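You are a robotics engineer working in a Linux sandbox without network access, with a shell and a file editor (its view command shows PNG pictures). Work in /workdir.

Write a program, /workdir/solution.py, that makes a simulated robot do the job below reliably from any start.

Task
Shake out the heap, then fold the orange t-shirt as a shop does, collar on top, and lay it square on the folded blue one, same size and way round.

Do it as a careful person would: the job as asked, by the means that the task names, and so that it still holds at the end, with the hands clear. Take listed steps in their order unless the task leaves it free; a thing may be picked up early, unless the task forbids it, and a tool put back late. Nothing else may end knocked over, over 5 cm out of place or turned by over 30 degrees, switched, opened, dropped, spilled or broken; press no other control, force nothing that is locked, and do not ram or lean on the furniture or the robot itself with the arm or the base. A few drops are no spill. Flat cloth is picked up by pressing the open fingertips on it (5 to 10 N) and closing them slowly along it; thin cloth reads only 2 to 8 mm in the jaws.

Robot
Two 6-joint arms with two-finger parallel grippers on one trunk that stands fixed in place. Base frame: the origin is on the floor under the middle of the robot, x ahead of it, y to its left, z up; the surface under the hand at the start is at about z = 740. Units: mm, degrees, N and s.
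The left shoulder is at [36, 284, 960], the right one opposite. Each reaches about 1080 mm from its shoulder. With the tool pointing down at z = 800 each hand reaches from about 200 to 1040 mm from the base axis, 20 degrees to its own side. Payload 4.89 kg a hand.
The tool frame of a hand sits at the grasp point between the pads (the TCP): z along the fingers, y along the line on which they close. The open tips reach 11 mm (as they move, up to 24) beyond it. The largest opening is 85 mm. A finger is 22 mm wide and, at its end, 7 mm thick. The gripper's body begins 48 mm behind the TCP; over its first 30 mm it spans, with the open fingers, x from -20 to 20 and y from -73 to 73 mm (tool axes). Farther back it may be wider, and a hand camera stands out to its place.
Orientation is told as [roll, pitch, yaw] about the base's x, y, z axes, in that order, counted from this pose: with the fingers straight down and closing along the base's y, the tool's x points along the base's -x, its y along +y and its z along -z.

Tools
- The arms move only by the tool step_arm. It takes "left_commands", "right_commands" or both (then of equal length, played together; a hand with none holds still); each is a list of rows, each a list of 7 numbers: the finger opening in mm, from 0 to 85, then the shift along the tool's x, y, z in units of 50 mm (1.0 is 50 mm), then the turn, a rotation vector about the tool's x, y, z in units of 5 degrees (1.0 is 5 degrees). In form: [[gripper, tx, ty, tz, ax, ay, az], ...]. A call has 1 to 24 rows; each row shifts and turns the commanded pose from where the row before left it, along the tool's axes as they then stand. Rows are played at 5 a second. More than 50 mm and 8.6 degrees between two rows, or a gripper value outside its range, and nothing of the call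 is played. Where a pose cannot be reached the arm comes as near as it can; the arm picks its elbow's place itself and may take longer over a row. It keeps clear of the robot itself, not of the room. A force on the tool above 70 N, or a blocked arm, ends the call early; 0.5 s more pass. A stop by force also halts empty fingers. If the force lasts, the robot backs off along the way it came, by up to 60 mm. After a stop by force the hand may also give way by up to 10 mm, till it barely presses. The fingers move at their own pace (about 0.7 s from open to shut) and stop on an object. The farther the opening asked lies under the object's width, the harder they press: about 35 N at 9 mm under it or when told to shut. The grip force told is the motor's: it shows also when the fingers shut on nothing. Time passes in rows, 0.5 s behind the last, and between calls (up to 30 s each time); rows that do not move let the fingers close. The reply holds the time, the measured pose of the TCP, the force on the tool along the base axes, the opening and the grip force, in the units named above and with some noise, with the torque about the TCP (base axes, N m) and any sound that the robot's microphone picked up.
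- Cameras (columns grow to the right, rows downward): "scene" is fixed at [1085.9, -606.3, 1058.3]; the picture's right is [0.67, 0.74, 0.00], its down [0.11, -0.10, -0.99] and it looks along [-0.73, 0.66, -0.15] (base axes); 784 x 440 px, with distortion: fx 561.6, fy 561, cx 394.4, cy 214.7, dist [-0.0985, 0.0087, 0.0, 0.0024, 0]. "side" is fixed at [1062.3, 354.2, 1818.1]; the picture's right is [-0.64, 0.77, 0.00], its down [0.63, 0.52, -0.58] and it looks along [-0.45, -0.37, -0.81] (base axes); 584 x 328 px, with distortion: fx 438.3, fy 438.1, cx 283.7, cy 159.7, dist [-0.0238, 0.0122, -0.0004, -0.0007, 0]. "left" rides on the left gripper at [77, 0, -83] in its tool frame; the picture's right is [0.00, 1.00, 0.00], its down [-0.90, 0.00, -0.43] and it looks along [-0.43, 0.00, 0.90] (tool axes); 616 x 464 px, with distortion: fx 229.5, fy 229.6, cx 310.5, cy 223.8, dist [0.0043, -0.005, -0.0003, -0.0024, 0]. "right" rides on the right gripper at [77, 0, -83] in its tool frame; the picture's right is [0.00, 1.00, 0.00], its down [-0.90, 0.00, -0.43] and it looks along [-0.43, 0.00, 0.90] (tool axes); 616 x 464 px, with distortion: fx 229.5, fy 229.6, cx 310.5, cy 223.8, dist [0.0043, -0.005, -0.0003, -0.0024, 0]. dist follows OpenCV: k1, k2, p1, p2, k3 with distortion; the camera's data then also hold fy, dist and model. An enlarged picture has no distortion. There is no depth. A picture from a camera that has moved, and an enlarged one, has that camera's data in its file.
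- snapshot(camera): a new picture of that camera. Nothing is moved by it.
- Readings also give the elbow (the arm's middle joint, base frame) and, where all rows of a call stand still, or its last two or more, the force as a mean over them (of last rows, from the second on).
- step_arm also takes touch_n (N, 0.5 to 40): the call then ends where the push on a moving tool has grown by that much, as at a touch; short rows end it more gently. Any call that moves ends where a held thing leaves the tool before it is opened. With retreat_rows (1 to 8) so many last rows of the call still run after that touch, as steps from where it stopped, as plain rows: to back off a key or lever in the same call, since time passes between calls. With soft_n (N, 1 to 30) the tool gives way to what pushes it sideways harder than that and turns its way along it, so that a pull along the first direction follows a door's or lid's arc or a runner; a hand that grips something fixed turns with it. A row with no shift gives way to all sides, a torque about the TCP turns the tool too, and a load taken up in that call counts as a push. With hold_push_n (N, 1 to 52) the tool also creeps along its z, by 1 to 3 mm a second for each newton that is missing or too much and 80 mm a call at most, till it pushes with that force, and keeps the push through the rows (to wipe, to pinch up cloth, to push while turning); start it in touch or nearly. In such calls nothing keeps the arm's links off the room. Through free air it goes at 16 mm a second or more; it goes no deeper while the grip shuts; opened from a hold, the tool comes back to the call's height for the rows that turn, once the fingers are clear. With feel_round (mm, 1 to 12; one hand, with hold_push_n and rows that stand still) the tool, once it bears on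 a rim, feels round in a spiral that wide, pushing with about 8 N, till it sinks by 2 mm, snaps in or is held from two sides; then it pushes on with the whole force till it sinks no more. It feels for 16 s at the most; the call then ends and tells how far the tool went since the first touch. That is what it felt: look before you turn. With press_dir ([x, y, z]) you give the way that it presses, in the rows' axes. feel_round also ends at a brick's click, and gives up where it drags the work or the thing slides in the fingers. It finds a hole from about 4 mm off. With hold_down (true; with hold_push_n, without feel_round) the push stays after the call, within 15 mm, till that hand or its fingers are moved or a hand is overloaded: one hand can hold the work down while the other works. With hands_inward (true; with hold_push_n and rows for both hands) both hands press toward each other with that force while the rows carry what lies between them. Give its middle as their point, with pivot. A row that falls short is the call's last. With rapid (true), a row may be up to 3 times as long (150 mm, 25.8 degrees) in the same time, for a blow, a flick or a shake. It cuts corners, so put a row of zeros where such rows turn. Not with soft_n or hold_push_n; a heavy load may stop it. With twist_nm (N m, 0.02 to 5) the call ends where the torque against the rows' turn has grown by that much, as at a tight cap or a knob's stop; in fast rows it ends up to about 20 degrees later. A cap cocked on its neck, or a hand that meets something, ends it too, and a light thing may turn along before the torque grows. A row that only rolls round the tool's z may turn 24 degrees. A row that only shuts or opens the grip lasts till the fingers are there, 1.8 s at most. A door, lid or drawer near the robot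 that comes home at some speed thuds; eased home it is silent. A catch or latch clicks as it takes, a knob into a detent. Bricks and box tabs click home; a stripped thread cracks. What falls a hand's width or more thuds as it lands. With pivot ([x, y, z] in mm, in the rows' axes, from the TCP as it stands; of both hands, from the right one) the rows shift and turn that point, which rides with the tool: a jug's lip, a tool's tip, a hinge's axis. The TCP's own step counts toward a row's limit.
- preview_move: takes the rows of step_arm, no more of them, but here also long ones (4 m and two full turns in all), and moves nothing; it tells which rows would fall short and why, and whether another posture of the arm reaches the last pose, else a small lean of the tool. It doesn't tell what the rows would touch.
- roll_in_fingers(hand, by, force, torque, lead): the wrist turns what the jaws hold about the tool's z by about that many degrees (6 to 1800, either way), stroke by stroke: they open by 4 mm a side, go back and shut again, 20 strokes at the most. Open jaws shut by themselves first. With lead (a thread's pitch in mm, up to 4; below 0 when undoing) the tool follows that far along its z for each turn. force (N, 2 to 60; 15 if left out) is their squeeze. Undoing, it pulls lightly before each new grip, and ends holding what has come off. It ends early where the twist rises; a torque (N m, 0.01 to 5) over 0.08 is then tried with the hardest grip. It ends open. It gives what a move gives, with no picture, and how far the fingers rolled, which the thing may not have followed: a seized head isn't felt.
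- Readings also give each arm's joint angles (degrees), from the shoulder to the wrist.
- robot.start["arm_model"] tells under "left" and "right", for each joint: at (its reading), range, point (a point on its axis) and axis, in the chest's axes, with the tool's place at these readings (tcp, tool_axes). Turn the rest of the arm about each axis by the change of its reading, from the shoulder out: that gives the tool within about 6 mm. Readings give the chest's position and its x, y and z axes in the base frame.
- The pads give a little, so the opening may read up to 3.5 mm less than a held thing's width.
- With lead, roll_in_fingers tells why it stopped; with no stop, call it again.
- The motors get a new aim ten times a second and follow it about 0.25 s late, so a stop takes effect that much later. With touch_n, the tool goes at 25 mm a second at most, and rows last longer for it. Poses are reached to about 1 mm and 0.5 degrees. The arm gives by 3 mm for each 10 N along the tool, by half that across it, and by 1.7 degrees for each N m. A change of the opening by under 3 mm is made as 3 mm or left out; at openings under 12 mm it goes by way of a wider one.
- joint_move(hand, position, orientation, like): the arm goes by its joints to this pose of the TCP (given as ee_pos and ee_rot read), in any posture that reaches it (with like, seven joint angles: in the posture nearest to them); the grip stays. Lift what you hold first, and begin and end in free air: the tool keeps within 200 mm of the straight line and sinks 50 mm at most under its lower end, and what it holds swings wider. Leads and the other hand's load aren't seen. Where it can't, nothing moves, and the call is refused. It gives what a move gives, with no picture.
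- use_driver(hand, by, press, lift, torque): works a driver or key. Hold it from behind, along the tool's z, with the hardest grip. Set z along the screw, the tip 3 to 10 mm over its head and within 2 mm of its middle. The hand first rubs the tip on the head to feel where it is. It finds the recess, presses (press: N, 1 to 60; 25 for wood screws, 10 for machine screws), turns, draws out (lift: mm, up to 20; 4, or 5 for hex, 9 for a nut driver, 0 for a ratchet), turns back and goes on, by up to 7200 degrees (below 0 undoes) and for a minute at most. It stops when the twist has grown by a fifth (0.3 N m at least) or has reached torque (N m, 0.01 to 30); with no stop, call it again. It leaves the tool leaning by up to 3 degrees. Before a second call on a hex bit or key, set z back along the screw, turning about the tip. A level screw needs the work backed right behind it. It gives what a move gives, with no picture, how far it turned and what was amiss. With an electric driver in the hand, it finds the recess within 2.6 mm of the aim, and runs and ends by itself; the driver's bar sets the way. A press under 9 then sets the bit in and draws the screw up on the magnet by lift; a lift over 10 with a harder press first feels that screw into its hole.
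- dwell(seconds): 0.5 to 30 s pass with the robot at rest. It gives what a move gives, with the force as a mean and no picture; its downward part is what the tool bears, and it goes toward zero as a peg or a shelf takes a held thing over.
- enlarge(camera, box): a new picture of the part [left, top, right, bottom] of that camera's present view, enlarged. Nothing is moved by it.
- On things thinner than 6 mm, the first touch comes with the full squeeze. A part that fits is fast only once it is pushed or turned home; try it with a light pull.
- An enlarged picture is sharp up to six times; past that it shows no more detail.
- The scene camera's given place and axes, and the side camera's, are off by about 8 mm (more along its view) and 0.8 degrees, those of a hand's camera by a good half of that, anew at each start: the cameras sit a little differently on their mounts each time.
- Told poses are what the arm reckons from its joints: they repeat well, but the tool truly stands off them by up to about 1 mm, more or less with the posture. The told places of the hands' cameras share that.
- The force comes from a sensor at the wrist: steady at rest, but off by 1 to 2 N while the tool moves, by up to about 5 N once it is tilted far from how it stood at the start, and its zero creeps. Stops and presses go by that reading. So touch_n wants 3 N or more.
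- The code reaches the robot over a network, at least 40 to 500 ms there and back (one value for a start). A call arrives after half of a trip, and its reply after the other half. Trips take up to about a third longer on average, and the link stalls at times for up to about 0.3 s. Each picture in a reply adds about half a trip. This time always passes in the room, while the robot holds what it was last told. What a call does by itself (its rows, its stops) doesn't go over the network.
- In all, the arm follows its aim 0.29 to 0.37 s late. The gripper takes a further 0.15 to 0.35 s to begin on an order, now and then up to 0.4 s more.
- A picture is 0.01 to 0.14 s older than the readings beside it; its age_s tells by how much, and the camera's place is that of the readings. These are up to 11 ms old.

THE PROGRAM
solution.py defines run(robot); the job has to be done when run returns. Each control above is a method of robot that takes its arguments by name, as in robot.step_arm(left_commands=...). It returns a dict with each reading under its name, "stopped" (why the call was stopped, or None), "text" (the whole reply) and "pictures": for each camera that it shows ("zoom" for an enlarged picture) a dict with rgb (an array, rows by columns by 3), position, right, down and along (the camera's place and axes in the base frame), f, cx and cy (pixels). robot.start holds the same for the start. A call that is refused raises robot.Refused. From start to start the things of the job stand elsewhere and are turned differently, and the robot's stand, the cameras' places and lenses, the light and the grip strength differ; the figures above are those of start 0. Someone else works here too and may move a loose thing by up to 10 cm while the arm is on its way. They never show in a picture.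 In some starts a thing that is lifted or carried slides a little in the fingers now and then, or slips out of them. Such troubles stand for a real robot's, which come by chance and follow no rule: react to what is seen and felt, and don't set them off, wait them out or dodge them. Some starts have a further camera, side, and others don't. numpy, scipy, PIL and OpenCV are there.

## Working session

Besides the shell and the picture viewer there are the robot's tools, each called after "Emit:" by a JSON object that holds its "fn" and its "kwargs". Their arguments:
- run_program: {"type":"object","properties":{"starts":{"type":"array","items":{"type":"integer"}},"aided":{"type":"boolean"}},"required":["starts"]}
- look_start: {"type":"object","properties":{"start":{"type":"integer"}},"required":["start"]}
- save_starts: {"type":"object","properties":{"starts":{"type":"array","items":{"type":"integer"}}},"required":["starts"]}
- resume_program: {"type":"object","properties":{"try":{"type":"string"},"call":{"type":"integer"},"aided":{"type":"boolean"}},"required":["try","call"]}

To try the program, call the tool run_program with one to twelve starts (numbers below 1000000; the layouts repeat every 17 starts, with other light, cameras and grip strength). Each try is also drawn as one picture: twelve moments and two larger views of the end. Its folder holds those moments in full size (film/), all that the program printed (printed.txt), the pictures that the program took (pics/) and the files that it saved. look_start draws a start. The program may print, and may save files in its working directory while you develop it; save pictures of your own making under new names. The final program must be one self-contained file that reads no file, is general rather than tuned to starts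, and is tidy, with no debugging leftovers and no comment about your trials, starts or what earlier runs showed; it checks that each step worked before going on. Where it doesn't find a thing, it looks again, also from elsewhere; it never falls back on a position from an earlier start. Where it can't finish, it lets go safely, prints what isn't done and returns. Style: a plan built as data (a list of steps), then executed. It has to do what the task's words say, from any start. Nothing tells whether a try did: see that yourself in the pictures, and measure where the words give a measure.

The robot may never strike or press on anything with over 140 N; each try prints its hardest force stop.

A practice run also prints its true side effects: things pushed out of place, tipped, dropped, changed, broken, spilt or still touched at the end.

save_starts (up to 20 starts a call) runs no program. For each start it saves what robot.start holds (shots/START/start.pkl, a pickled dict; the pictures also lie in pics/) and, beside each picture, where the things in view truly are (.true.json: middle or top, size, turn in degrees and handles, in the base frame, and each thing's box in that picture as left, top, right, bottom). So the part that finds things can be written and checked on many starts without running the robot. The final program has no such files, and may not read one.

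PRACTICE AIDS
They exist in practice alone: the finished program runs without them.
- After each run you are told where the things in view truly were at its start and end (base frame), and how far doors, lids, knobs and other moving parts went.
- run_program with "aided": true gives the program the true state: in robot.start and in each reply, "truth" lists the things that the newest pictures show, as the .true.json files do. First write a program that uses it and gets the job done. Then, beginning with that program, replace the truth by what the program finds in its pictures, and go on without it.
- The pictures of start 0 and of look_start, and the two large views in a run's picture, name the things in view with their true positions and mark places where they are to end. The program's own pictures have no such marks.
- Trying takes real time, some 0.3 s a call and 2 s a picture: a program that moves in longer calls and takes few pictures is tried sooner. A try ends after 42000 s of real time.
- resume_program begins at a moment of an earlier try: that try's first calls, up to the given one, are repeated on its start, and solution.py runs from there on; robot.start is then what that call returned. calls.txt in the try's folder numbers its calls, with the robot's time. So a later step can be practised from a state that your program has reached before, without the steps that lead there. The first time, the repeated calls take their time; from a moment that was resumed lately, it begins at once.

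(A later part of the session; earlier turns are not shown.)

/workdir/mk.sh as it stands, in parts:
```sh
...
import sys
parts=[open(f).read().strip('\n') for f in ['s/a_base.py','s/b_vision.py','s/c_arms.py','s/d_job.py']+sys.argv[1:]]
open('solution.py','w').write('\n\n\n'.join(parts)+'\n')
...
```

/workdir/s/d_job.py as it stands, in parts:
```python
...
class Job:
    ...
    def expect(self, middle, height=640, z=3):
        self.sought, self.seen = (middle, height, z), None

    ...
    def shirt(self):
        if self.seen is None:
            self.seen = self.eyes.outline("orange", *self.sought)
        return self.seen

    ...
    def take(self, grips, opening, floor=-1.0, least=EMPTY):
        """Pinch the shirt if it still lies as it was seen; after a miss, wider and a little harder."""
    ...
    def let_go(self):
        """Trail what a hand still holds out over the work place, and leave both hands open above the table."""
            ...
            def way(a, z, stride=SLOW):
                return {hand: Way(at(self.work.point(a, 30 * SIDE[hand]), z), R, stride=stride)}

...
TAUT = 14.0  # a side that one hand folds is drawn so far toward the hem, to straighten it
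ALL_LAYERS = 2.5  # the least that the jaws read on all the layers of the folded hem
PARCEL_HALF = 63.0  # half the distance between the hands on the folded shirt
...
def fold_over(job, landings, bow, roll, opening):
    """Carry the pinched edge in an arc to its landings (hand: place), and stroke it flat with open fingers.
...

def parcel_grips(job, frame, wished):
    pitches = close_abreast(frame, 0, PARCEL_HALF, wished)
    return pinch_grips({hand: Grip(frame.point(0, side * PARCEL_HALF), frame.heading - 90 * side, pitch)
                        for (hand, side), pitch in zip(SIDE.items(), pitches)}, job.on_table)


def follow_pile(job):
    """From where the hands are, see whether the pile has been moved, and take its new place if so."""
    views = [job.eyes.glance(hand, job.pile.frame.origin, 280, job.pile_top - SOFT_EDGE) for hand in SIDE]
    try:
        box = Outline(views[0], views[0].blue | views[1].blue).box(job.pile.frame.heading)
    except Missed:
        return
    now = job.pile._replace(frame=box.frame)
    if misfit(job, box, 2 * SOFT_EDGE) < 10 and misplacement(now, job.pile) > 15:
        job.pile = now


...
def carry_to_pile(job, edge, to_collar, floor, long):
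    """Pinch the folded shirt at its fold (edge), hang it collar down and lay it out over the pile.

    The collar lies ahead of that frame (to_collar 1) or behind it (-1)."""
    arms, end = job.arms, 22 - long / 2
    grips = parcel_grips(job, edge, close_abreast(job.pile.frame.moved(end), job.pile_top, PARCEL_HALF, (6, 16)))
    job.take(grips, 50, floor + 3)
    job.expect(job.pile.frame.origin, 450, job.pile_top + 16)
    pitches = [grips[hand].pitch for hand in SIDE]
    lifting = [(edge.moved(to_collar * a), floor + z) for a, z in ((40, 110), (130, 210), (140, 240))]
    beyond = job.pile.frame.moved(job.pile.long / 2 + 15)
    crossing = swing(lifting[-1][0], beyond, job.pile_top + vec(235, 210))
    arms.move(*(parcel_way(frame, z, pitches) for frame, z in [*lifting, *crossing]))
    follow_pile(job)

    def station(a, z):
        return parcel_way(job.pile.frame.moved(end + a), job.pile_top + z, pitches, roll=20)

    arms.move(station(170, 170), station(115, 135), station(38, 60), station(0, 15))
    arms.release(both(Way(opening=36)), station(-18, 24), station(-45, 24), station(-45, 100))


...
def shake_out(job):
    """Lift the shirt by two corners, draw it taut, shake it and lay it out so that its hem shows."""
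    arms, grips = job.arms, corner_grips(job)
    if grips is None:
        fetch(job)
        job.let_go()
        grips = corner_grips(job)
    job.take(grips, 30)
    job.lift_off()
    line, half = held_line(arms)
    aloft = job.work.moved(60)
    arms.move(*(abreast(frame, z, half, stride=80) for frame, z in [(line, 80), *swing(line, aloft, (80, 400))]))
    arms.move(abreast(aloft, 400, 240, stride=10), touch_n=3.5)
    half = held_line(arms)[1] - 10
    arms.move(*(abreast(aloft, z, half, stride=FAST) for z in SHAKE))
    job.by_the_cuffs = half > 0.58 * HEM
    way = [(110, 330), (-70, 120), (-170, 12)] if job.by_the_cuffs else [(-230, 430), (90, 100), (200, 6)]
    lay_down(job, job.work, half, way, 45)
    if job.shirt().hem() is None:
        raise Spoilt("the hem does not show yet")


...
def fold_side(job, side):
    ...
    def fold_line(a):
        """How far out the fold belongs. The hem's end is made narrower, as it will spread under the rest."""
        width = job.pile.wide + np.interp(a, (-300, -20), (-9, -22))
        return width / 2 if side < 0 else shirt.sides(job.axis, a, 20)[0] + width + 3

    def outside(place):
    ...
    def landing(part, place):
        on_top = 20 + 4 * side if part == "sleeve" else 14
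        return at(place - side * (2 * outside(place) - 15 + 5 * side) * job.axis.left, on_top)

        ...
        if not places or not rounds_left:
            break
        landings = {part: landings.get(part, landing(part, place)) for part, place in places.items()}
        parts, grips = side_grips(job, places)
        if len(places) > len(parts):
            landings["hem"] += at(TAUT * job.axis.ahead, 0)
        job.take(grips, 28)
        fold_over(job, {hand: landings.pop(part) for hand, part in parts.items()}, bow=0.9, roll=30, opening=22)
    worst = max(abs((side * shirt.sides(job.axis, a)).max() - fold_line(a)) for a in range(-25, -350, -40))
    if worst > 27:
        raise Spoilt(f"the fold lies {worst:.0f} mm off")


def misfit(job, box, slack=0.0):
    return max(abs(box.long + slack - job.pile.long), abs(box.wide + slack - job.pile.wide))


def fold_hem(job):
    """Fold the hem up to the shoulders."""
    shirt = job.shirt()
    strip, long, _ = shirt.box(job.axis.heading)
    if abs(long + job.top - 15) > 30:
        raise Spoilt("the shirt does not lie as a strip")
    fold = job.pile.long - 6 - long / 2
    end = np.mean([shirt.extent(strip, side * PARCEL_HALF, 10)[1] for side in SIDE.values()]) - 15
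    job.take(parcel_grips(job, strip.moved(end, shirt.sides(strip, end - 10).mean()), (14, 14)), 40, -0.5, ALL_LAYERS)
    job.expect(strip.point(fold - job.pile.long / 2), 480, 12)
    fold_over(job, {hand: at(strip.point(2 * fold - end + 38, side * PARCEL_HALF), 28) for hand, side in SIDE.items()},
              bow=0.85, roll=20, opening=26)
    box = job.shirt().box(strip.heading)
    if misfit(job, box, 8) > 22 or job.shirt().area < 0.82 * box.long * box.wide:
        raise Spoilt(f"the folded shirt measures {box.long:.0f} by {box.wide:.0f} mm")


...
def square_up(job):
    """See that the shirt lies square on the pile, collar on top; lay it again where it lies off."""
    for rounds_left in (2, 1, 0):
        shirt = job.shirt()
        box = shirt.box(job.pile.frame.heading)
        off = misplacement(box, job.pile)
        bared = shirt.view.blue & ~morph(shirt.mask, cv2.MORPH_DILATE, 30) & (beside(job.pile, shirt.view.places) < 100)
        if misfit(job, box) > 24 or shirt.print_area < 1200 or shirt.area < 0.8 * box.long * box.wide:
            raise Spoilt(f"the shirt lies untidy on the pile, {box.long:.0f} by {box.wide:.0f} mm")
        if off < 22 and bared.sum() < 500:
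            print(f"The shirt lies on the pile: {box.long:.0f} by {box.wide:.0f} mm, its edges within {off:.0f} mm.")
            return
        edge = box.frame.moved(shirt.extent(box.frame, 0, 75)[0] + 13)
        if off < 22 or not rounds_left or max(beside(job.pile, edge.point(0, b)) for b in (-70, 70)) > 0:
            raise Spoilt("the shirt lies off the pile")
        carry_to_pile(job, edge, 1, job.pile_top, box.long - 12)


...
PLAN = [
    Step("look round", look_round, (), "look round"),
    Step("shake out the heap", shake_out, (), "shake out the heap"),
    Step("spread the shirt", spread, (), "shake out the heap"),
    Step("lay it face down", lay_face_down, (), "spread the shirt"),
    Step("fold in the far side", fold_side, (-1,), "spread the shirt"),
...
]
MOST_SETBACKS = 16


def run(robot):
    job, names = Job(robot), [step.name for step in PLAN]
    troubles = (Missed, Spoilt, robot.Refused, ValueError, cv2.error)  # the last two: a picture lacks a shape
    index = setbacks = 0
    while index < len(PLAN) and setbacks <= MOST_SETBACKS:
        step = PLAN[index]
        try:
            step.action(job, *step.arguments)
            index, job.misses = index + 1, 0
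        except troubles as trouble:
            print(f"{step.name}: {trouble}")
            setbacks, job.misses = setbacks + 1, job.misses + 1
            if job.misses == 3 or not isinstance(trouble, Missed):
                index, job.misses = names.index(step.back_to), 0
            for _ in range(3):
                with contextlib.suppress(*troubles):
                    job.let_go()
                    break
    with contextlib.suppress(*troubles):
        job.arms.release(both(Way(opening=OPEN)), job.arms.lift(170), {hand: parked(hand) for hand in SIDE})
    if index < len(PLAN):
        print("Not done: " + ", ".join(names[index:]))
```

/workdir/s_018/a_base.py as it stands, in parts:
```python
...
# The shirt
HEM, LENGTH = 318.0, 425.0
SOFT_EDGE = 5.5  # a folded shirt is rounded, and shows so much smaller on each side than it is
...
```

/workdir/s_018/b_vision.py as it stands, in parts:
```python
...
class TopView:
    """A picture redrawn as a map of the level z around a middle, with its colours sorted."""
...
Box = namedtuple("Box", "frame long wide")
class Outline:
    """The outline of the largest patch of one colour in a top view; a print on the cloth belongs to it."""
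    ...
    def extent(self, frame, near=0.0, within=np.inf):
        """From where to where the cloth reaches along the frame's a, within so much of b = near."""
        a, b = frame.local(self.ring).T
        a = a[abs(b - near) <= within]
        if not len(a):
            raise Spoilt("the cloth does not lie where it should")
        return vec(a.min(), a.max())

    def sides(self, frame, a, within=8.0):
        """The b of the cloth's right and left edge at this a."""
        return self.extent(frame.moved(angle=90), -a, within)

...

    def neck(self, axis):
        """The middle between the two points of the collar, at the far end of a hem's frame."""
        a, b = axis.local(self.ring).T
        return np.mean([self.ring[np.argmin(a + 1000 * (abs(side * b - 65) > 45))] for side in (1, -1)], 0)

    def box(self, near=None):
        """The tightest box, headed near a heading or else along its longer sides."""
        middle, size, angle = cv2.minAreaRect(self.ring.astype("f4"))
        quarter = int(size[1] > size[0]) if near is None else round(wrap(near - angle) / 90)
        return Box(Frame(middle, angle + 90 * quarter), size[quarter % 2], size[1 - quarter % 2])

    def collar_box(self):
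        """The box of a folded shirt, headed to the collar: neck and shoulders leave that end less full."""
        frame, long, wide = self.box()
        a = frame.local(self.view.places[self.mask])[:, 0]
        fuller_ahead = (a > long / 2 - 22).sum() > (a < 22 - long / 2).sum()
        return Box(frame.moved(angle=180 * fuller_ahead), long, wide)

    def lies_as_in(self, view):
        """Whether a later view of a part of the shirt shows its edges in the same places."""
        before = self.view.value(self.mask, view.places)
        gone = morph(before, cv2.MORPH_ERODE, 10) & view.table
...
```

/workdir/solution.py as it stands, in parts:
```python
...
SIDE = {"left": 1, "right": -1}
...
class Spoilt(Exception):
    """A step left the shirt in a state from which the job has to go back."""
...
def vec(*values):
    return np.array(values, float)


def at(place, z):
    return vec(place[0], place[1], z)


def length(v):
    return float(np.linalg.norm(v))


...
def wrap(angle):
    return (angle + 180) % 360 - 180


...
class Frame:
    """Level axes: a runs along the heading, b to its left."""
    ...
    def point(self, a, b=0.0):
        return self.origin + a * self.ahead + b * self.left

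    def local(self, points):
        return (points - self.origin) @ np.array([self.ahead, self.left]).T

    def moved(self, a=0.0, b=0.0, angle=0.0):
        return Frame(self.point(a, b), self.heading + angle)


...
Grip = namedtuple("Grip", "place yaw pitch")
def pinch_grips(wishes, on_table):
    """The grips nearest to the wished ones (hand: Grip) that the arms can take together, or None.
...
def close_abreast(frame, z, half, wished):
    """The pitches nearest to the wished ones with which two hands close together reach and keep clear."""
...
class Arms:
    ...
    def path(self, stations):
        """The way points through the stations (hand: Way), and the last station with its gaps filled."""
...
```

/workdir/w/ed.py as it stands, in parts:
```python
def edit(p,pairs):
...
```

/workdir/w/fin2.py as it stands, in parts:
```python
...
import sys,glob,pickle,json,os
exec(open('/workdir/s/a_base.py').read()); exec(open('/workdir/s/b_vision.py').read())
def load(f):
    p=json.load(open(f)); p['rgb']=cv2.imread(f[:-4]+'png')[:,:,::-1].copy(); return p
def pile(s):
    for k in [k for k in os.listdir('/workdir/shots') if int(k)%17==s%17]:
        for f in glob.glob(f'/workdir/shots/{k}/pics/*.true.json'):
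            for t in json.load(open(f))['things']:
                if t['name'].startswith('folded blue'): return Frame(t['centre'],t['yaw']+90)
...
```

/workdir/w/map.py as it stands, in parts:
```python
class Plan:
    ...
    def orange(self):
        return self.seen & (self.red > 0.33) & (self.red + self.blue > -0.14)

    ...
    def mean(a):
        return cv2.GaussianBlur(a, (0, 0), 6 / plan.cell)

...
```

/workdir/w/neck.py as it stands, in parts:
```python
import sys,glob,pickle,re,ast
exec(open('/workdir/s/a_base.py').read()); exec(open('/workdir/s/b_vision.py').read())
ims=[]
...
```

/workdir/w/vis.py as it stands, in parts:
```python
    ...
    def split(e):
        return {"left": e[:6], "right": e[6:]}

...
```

View /workdir/w/o.jpg

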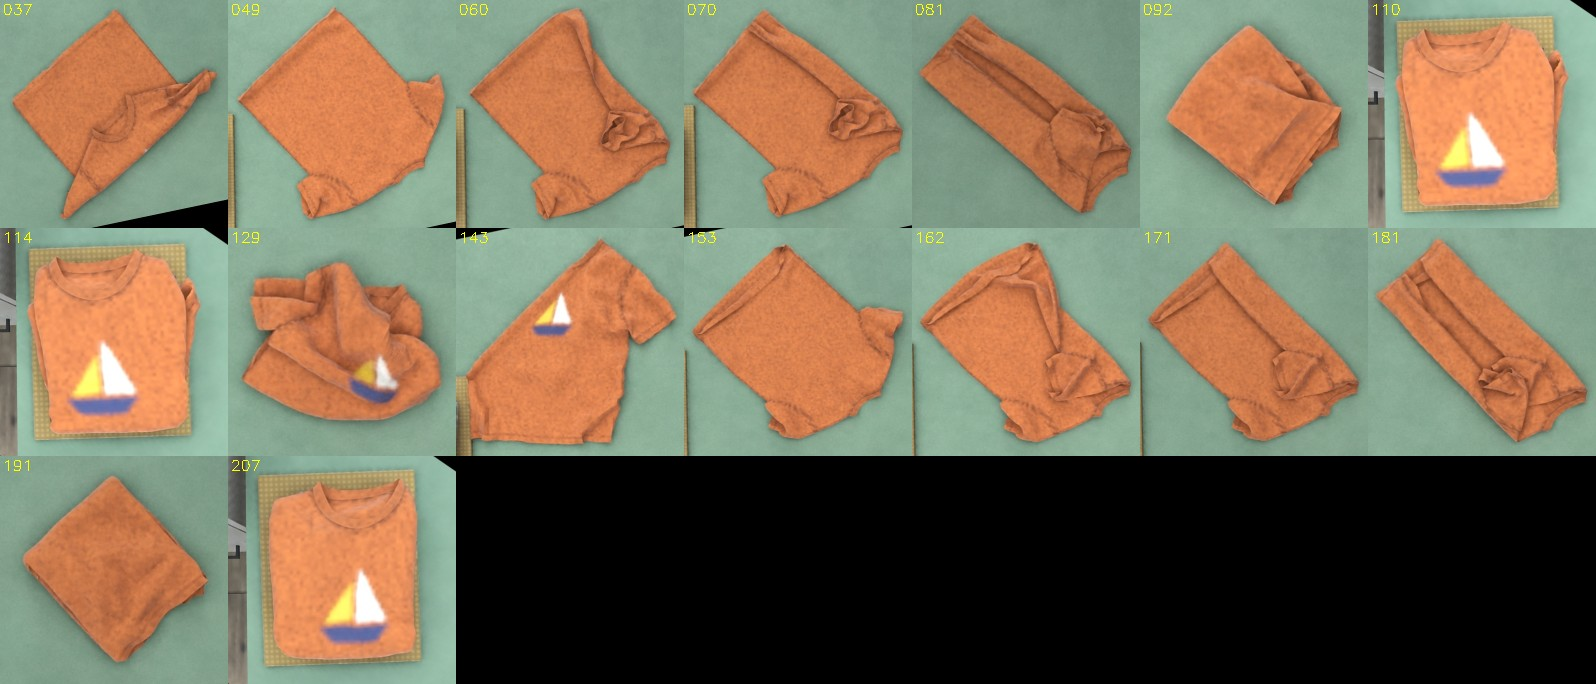

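```bash
cd /workdir && python - <<'E'
exec(open('w/ed.py').read())
edit('s/b_vision.py',[
(('    def box(self, near=None):','    def collar_box'),'''    def box(self, near=None):
        """The box along the line midway between the cloth's sides, headed near a heading or else the long way."""
        middle, size, angle = cv2.minAreaRect(self.ring.astype("f4"))
        quarter = int(size[1] > size[0]) if near is None else round(wrap(near - angle) / 90)
        frame, stations = Frame(middle, angle + 90 * quarter), size[quarter % 2] * np.linspace(-0.35, 0.35, 15)
        slope = np.polyfit(stations, [self.sides(frame, a).mean() for a in stations], 1)[0]
        frame = frame.moved(angle=math.degrees(slope))
        low, high = frame.local(self.ring).min(0), frame.local(self.ring).max(0)
        return Box(frame.moved(*(low + high) / 2), *(high - low))

    def bulge(self, box):
        """How far anything sticks out of the cloth's long sides."""
        edges = [abs(self.sides(box.frame, a, 2)) for a in box.long * np.linspace(-0.38, 0.38, 39)]
        return box.wide / 2 - np.percentile(edges, 35, axis=0).min()

'''),
])
edit('s/d_job.py',[
('''        """How far out the fold belongs. The hem's end is made narrower, as it will spread under the rest."""
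        width = job.pile.wide + np.interp(a, (-300, -20), (-9, -22))
        return width / 2 if side < 0 else shirt.sides(job.axis, a, 20)[0] + width + 3
''','''        """How far out the fold belongs; the second one makes up for a little of what the first lies off."""
        half = (job.pile.wide - np.interp(a, *NARROWER)) / 2
        return half if side < 0 else half + np.clip(shirt.sides(job.axis, a, 20)[0] + half + 3, -8, 8)
'''),
('on_top = 20 + 4 * side if part == "sleeve" else 14','on_top = 20 + 4 * side if part == "sleeve" else 16 + 2 * side'),
(('    worst = max(abs((side * shirt.sides','def misfit(job'),'''    for a in range(-25, -350, -40):
        off = abs((side * shirt.sides(job.axis, a)).max() - fold_line(a))
        if off > np.interp(a, (-300, -20), (22, 30)):
            raise Spoilt(f"the fold lies {off:.0f} mm off")


'''),
('ALL_LAYERS = 2.5','''NARROWER = ((-300, -20), (5, 38))  # at these a, than the pile: the hem's folds open a little as the shirt is carried
ALL_LAYERS = 2.5'''),
(('def parcel_grips(job','def follow_pile'),'''def parcel_grips(job, frame, half, wished):
    pitches = close_abreast(frame, 0, half, wished)
    return pinch_grips({hand: Grip(frame.point(0, side * half), frame.heading - 90 * side, pitch)
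                        for (hand, side), pitch in zip(SIDE.items(), pitches)}, job.on_table)


'''),
('''    grips = parcel_grips(job, edge, close_abreast(job.pile.frame.moved(end), job.pile_top, PARCEL_HALF, (6, 16)))
''','''    at_the_pile = close_abreast(job.pile.frame.moved(end), job.pile_top, PARCEL_HALF, (6, 16))
    grips = parcel_grips(job, edge, PARCEL_HALF, at_the_pile)
'''),
(('    fold = job.pile.long - 6 - long / 2','    box = job.shirt().box(strip.heading)'),'''    if abs(strip.local(shirt.neck(strip))[1]) > 22:
        raise Spoilt("the collar does not lie in the middle")
    fold = job.pile.long - 4 - long / 2
    right, left = shirt.sides(strip, long / 2 - 28)
    middle, half = (left + right) / 2, np.clip((left - right) / 2 - 23, 48, PARCEL_HALF)
    end = np.mean([shirt.extent(strip, middle + side * half, 10)[1] for side in SIDE.values()]) - 15
    job.take(parcel_grips(job, strip.moved(end, middle), half, (14, 14)), 40, -0.5, ALL_LAYERS)
    job.expect(strip.point(fold - job.pile.long / 2), 480, 12)
    fold_over(job, {hand: at(strip.point(2 * fold - end + 38, side * half), 28) for hand, side in SIDE.items()},
              bow=0.85, roll=20, opening=26)
'''),
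('''        if off < 22 and bared.sum() < 500:
''','''        if shirt.bulge(box) > 16:
            raise Spoilt(f"a part of the shirt sticks out by {shirt.bulge(box):.0f} mm")
        if off < 22 and bared.sum() < 500:
'''),
('MOST_SETBACKS = 16\n','MOST_SETBACKS, MOST_SECONDS = 30, 1200\n'),
('while index < len(PLAN) and setbacks <= MOST_SETBACKS:','while index < len(PLAN) and setbacks <= MOST_SETBACKS:'),
('''    while index < len(PLAN) and setbacks <= MOST_SETBACKS:
        step''','''    while index < len(PLAN):
        step'''),
('''                    job.let_go()
                    break
''','''                    job.let_go()
                    break
            if setbacks > MOST_SETBACKS or job.arms.reading["time_s"] > MOST_SECONDS:
                break
'''),
])
E
cat > w/chk.py <<'E'
exec(open('/workdir/w/fin2.py').read().split("if __name__")[0])
import re
for d in sorted(glob.glob('/workdir/runs/01[2679]_*')):
    s=int(d.split('start')[-1]); Z=sorted(glob.glob(d+'/pics/*zoom.json'),key=lambda f:int(os.path.basename(f).split('_')[0])); P=pile(s); out=d[-14:]
    for i,f in enumerate(Z[4:]):
        p=load(f); mid=vec(*p['position'][:2])+vec(*p['along'][:2])*(p['position'][2]-790)/-p['along'][2]
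        v=TopView(p,mid,400,784,2.)
        if v.blue.sum()*4>30000 and p['position'][2]<1195 and P:
            v=TopView(p,P.origin,200,784); b=Outline(v,v.blue).collar_box(); out+=f' blue {wrap(b.frame.heading-P.heading):.1f} {b.long:.0f}x{b.wide:.0f}'; continue
        if v.orange.sum()<3000: continue
        o=Outline(v,v.orange)
        if P and length(o.middle-P.origin)<60 and o.area<50000:
            v=TopView(p,P.origin,200,806); o=Outline(v,v.orange); b=o.box(P.heading); out+=f' FINAL {wrap(b.frame.heading-P.heading):.1f} {b.long:.0f}x{b.wide:.0f} bulge {o.bulge(b):.0f}'
        elif 58000<o.area<80000:
            v=TopView(p,o.middle,300,743); o=Outline(v,v.orange); b=o.box(45)
            if b.wide<215: out+=f' strip neck {b.frame.local(o.neck(b.frame))[1]:.0f}'
    print(out)
E
python w/chk.py; ./mk.sh; awk 'length>120{print FILENAME": "FNR": "length}' solution.py
```

```text
uns/012_start1 strip neck -0 blue 1.2 219x180 blue 1.0 219x181 FINAL 0.4 235x206 bulge 10
ns/012_start13
ns/012_start15
uns/012_start4 strip neck -12 strip neck -13
uns/012_start5 strip neck -10
uns/012_start8 strip neck -19 blue 0.5 215x176 blue 0.3 215x177 FINAL 6.4 234x197 bulge 8 FINAL 6.5 234x197 bulge 8
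ns/016_start10 strip neck -0 blue 1.7 221x179 blue 1.4 219x180 FINAL 0.7 234x195 bulge 6
ns/016_start12 strip neck -15 blue 0.7 215x176 blue 0.4 215x177 FINAL 0.8 231x206 bulge 14
ns/016_start15 strip neck -4 blue 1.8 221x180 blue 1.7 222x181 FINAL 3.2 232x197 bulge 5
ns/016_start16 strip neck 12 blue 1.3 210x173 blue 1.0 210x175 FINAL -1.8 229x193 bulge 9
uns/016_start4 strip neck 9 blue 1.7 218x177 blue 1.3 217x178 FINAL 1.1 230x191 bulge 8
uns/016_start6
uns/017_start1 strip neck -1 strip neck -4 strip neck -7 blue 1.2 219x180 blue 1.0 219x181 FINAL 6.0 230x199 bulge 11
ns/017_start14 strip neck -5 blue 1.3 222x182 blue 0.9 221x182 FINAL -1.8 241x202 bulge 6
uns/017_start2 strip neck 2 blue 1.7 222x182 blue 1.4 222x183 FINAL 1.1 239x193 bulge 11
uns/017_start3 strip neck -1 blue 1.0 213x175 blue 0.8 213x175 FINAL 2.6 232x202 bulge 12
uns/017_start7 strip neck 1 strip neck 8 blue 1.6 218x179 blue 1.3 218x180
uns/017_start8 strip neck -14 blue 0.5 216x177 blue 0.2 215x177 FINAL 5.7 211x196 bulge 10 FINAL 5.6 211x196 bulge 10
s/019_start204 strip neck 2 blue 0.8 220x180 blue 0.7 221x181 FINAL 2.7 231x205 bulge 12
s/019_start209 strip neck -4
s/019_start210 strip neck -13 blue 0.6 215x176 blue 0.3 215x178 FINAL -0.2 224x198 bulge 8
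s/019_start213 strip neck -9 blue 1.2 214x175 blue 0.8 215x177 FINAL -1.3 228x187 bulge 9
s/019_start215 strip neck 8 blue 1.1 215x176 blue 1.0 215x176 FINAL 0.3 235x196 bulge 10
s/019_start217 strip neck 19 blue 2.4 218x178 blue 2.1 217x179 FINAL -0.1 227x214 bulge 17 FINAL -0.3 228x214 bulge 17 strip neck -17 blue 2.6 218x178 blue 2.3 217x178 FINAL -1.2 224x185 bulge 4
```

```bash
cd /workdir && python - <<'E'
exec(open('w/ed.py').read())
edit('s/a_base.py',[('HEM, LENGTH = 318.0, 425.0','HEM, LENGTH, COLLAR = 318.0, 425.0, 98.0')])
edit('s/b_vision.py',[
(('    def neck(self, axis):','    def box(self'),'''    def neck(self, axis):
        """The middle between the two points of the collar, at the back end of a frame."""
        def tips(middle):
            return np.mean([a[abs(b - middle - side * COLLAR / 2) < 5].min(initial=0) for side in (1, -1)])

        a, b = axis.local(self.ring).T
        middles = np.arange(-45, 46)
        reach = np.array([tips(middle) for middle in middles])
        return axis.point(reach.min(), middles[reach < reach.min() + 1.5].mean())

''')])
E
sed -i "s/bulge {o.bulge(b):.0f}'/bulge {o.bulge(b):.0f} NECK {b.frame.local(o.neck(b.frame.moved(angle=180)))[1]:.0f}'/; s/out+=f' blue {wrap(b.frame.heading-P.heading):.1f} {b.long:.0f}x{b.wide:.0f}'; //" w/chk.py; python w/chk.py; python w/neck.py 016 017 | cut -c1-40
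```

```text
uns/012_start1 strip neck -0 FINAL 0.4 235x206 bulge 10 NECK -8
ns/012_start13
ns/012_start15
uns/012_start4 strip neck -12 strip neck -13
uns/012_start5 strip neck -11
uns/012_start8 strip neck -18 FINAL 6.4 234x197 bulge 8 NECK -24 FINAL 6.5 234x197 bulge 8 NECK -24
ns/016_start10 strip neck 1 FINAL 0.7 234x195 bulge 6 NECK 5
ns/016_start12 strip neck -8 FINAL 0.8 231x206 bulge 14 NECK -13
ns/016_start15 strip neck -5 FINAL 3.2 232x197 bulge 5 NECK -4
ns/016_start16 strip neck 13 FINAL -1.8 229x193 bulge 9 NECK 2
uns/016_start4 strip neck 9 FINAL 1.1 230x191 bulge 8 NECK 6
uns/016_start6
uns/017_start1 strip neck 11 strip neck 13 strip neck 18 FINAL 6.0 230x199 bulge 11 NECK 10
ns/017_start14 strip neck 7 FINAL -1.8 241x202 bulge 6 NECK 2
uns/017_start2 strip neck 2 FINAL 1.1 239x193 bulge 11 NECK -9
uns/017_start3 strip neck -1 FINAL 2.6 232x202 bulge 12 NECK -6
uns/017_start7 strip neck 2 strip neck 7
uns/017_start8 strip neck -12 FINAL 5.7 211x196 bulge 10 NECK -7 FINAL 5.6 211x196 bulge 10 NECK -7
s/019_start204 strip neck 2 FINAL 2.7 231x205 bulge 12 NECK -15
s/019_start209 strip neck -4
s/019_start210 strip neck -13 FINAL -0.2 224x198 bulge 8 NECK -13
s/019_start213 strip neck -9 FINAL -1.3 228x187 bulge 9 NECK -7
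s/019_start215 strip neck 8 FINAL 0.3 235x196 bulge 10 NECK 2
s/019_start217 strip neck 19 FINAL -0.1 227x214 bulge 17 NECK 19 FINAL -0.3 228x214 bulge 17 NECK 20 strip neck -18 FINAL -1.2 224x185 bulge 4 NECK -22
016_start10 | skew -0.4 neck b 5 | 2 [-9
016_start12 | skew 1.4 neck b 8 | 5 [-93
016_start15 | skew 1.0 neck b -2 | -8 [-
016_start16 | skew 0.5 neck b 7 | 4 [-98
016_start4 | skew -1.4 neck b 4 | -2 [-1
017_start1 | skew 1.4 neck b 10 | 8 [-10
017_start14 | skew -1.4 neck b -7 | -6 [
017_start2 | skew 0.1 neck b 11 | 7 [-84
017_start3 | skew 0.8 neck b -11 | -10 [
017_start8 | skew -1.2 neck b 9 | 5 [-83
```

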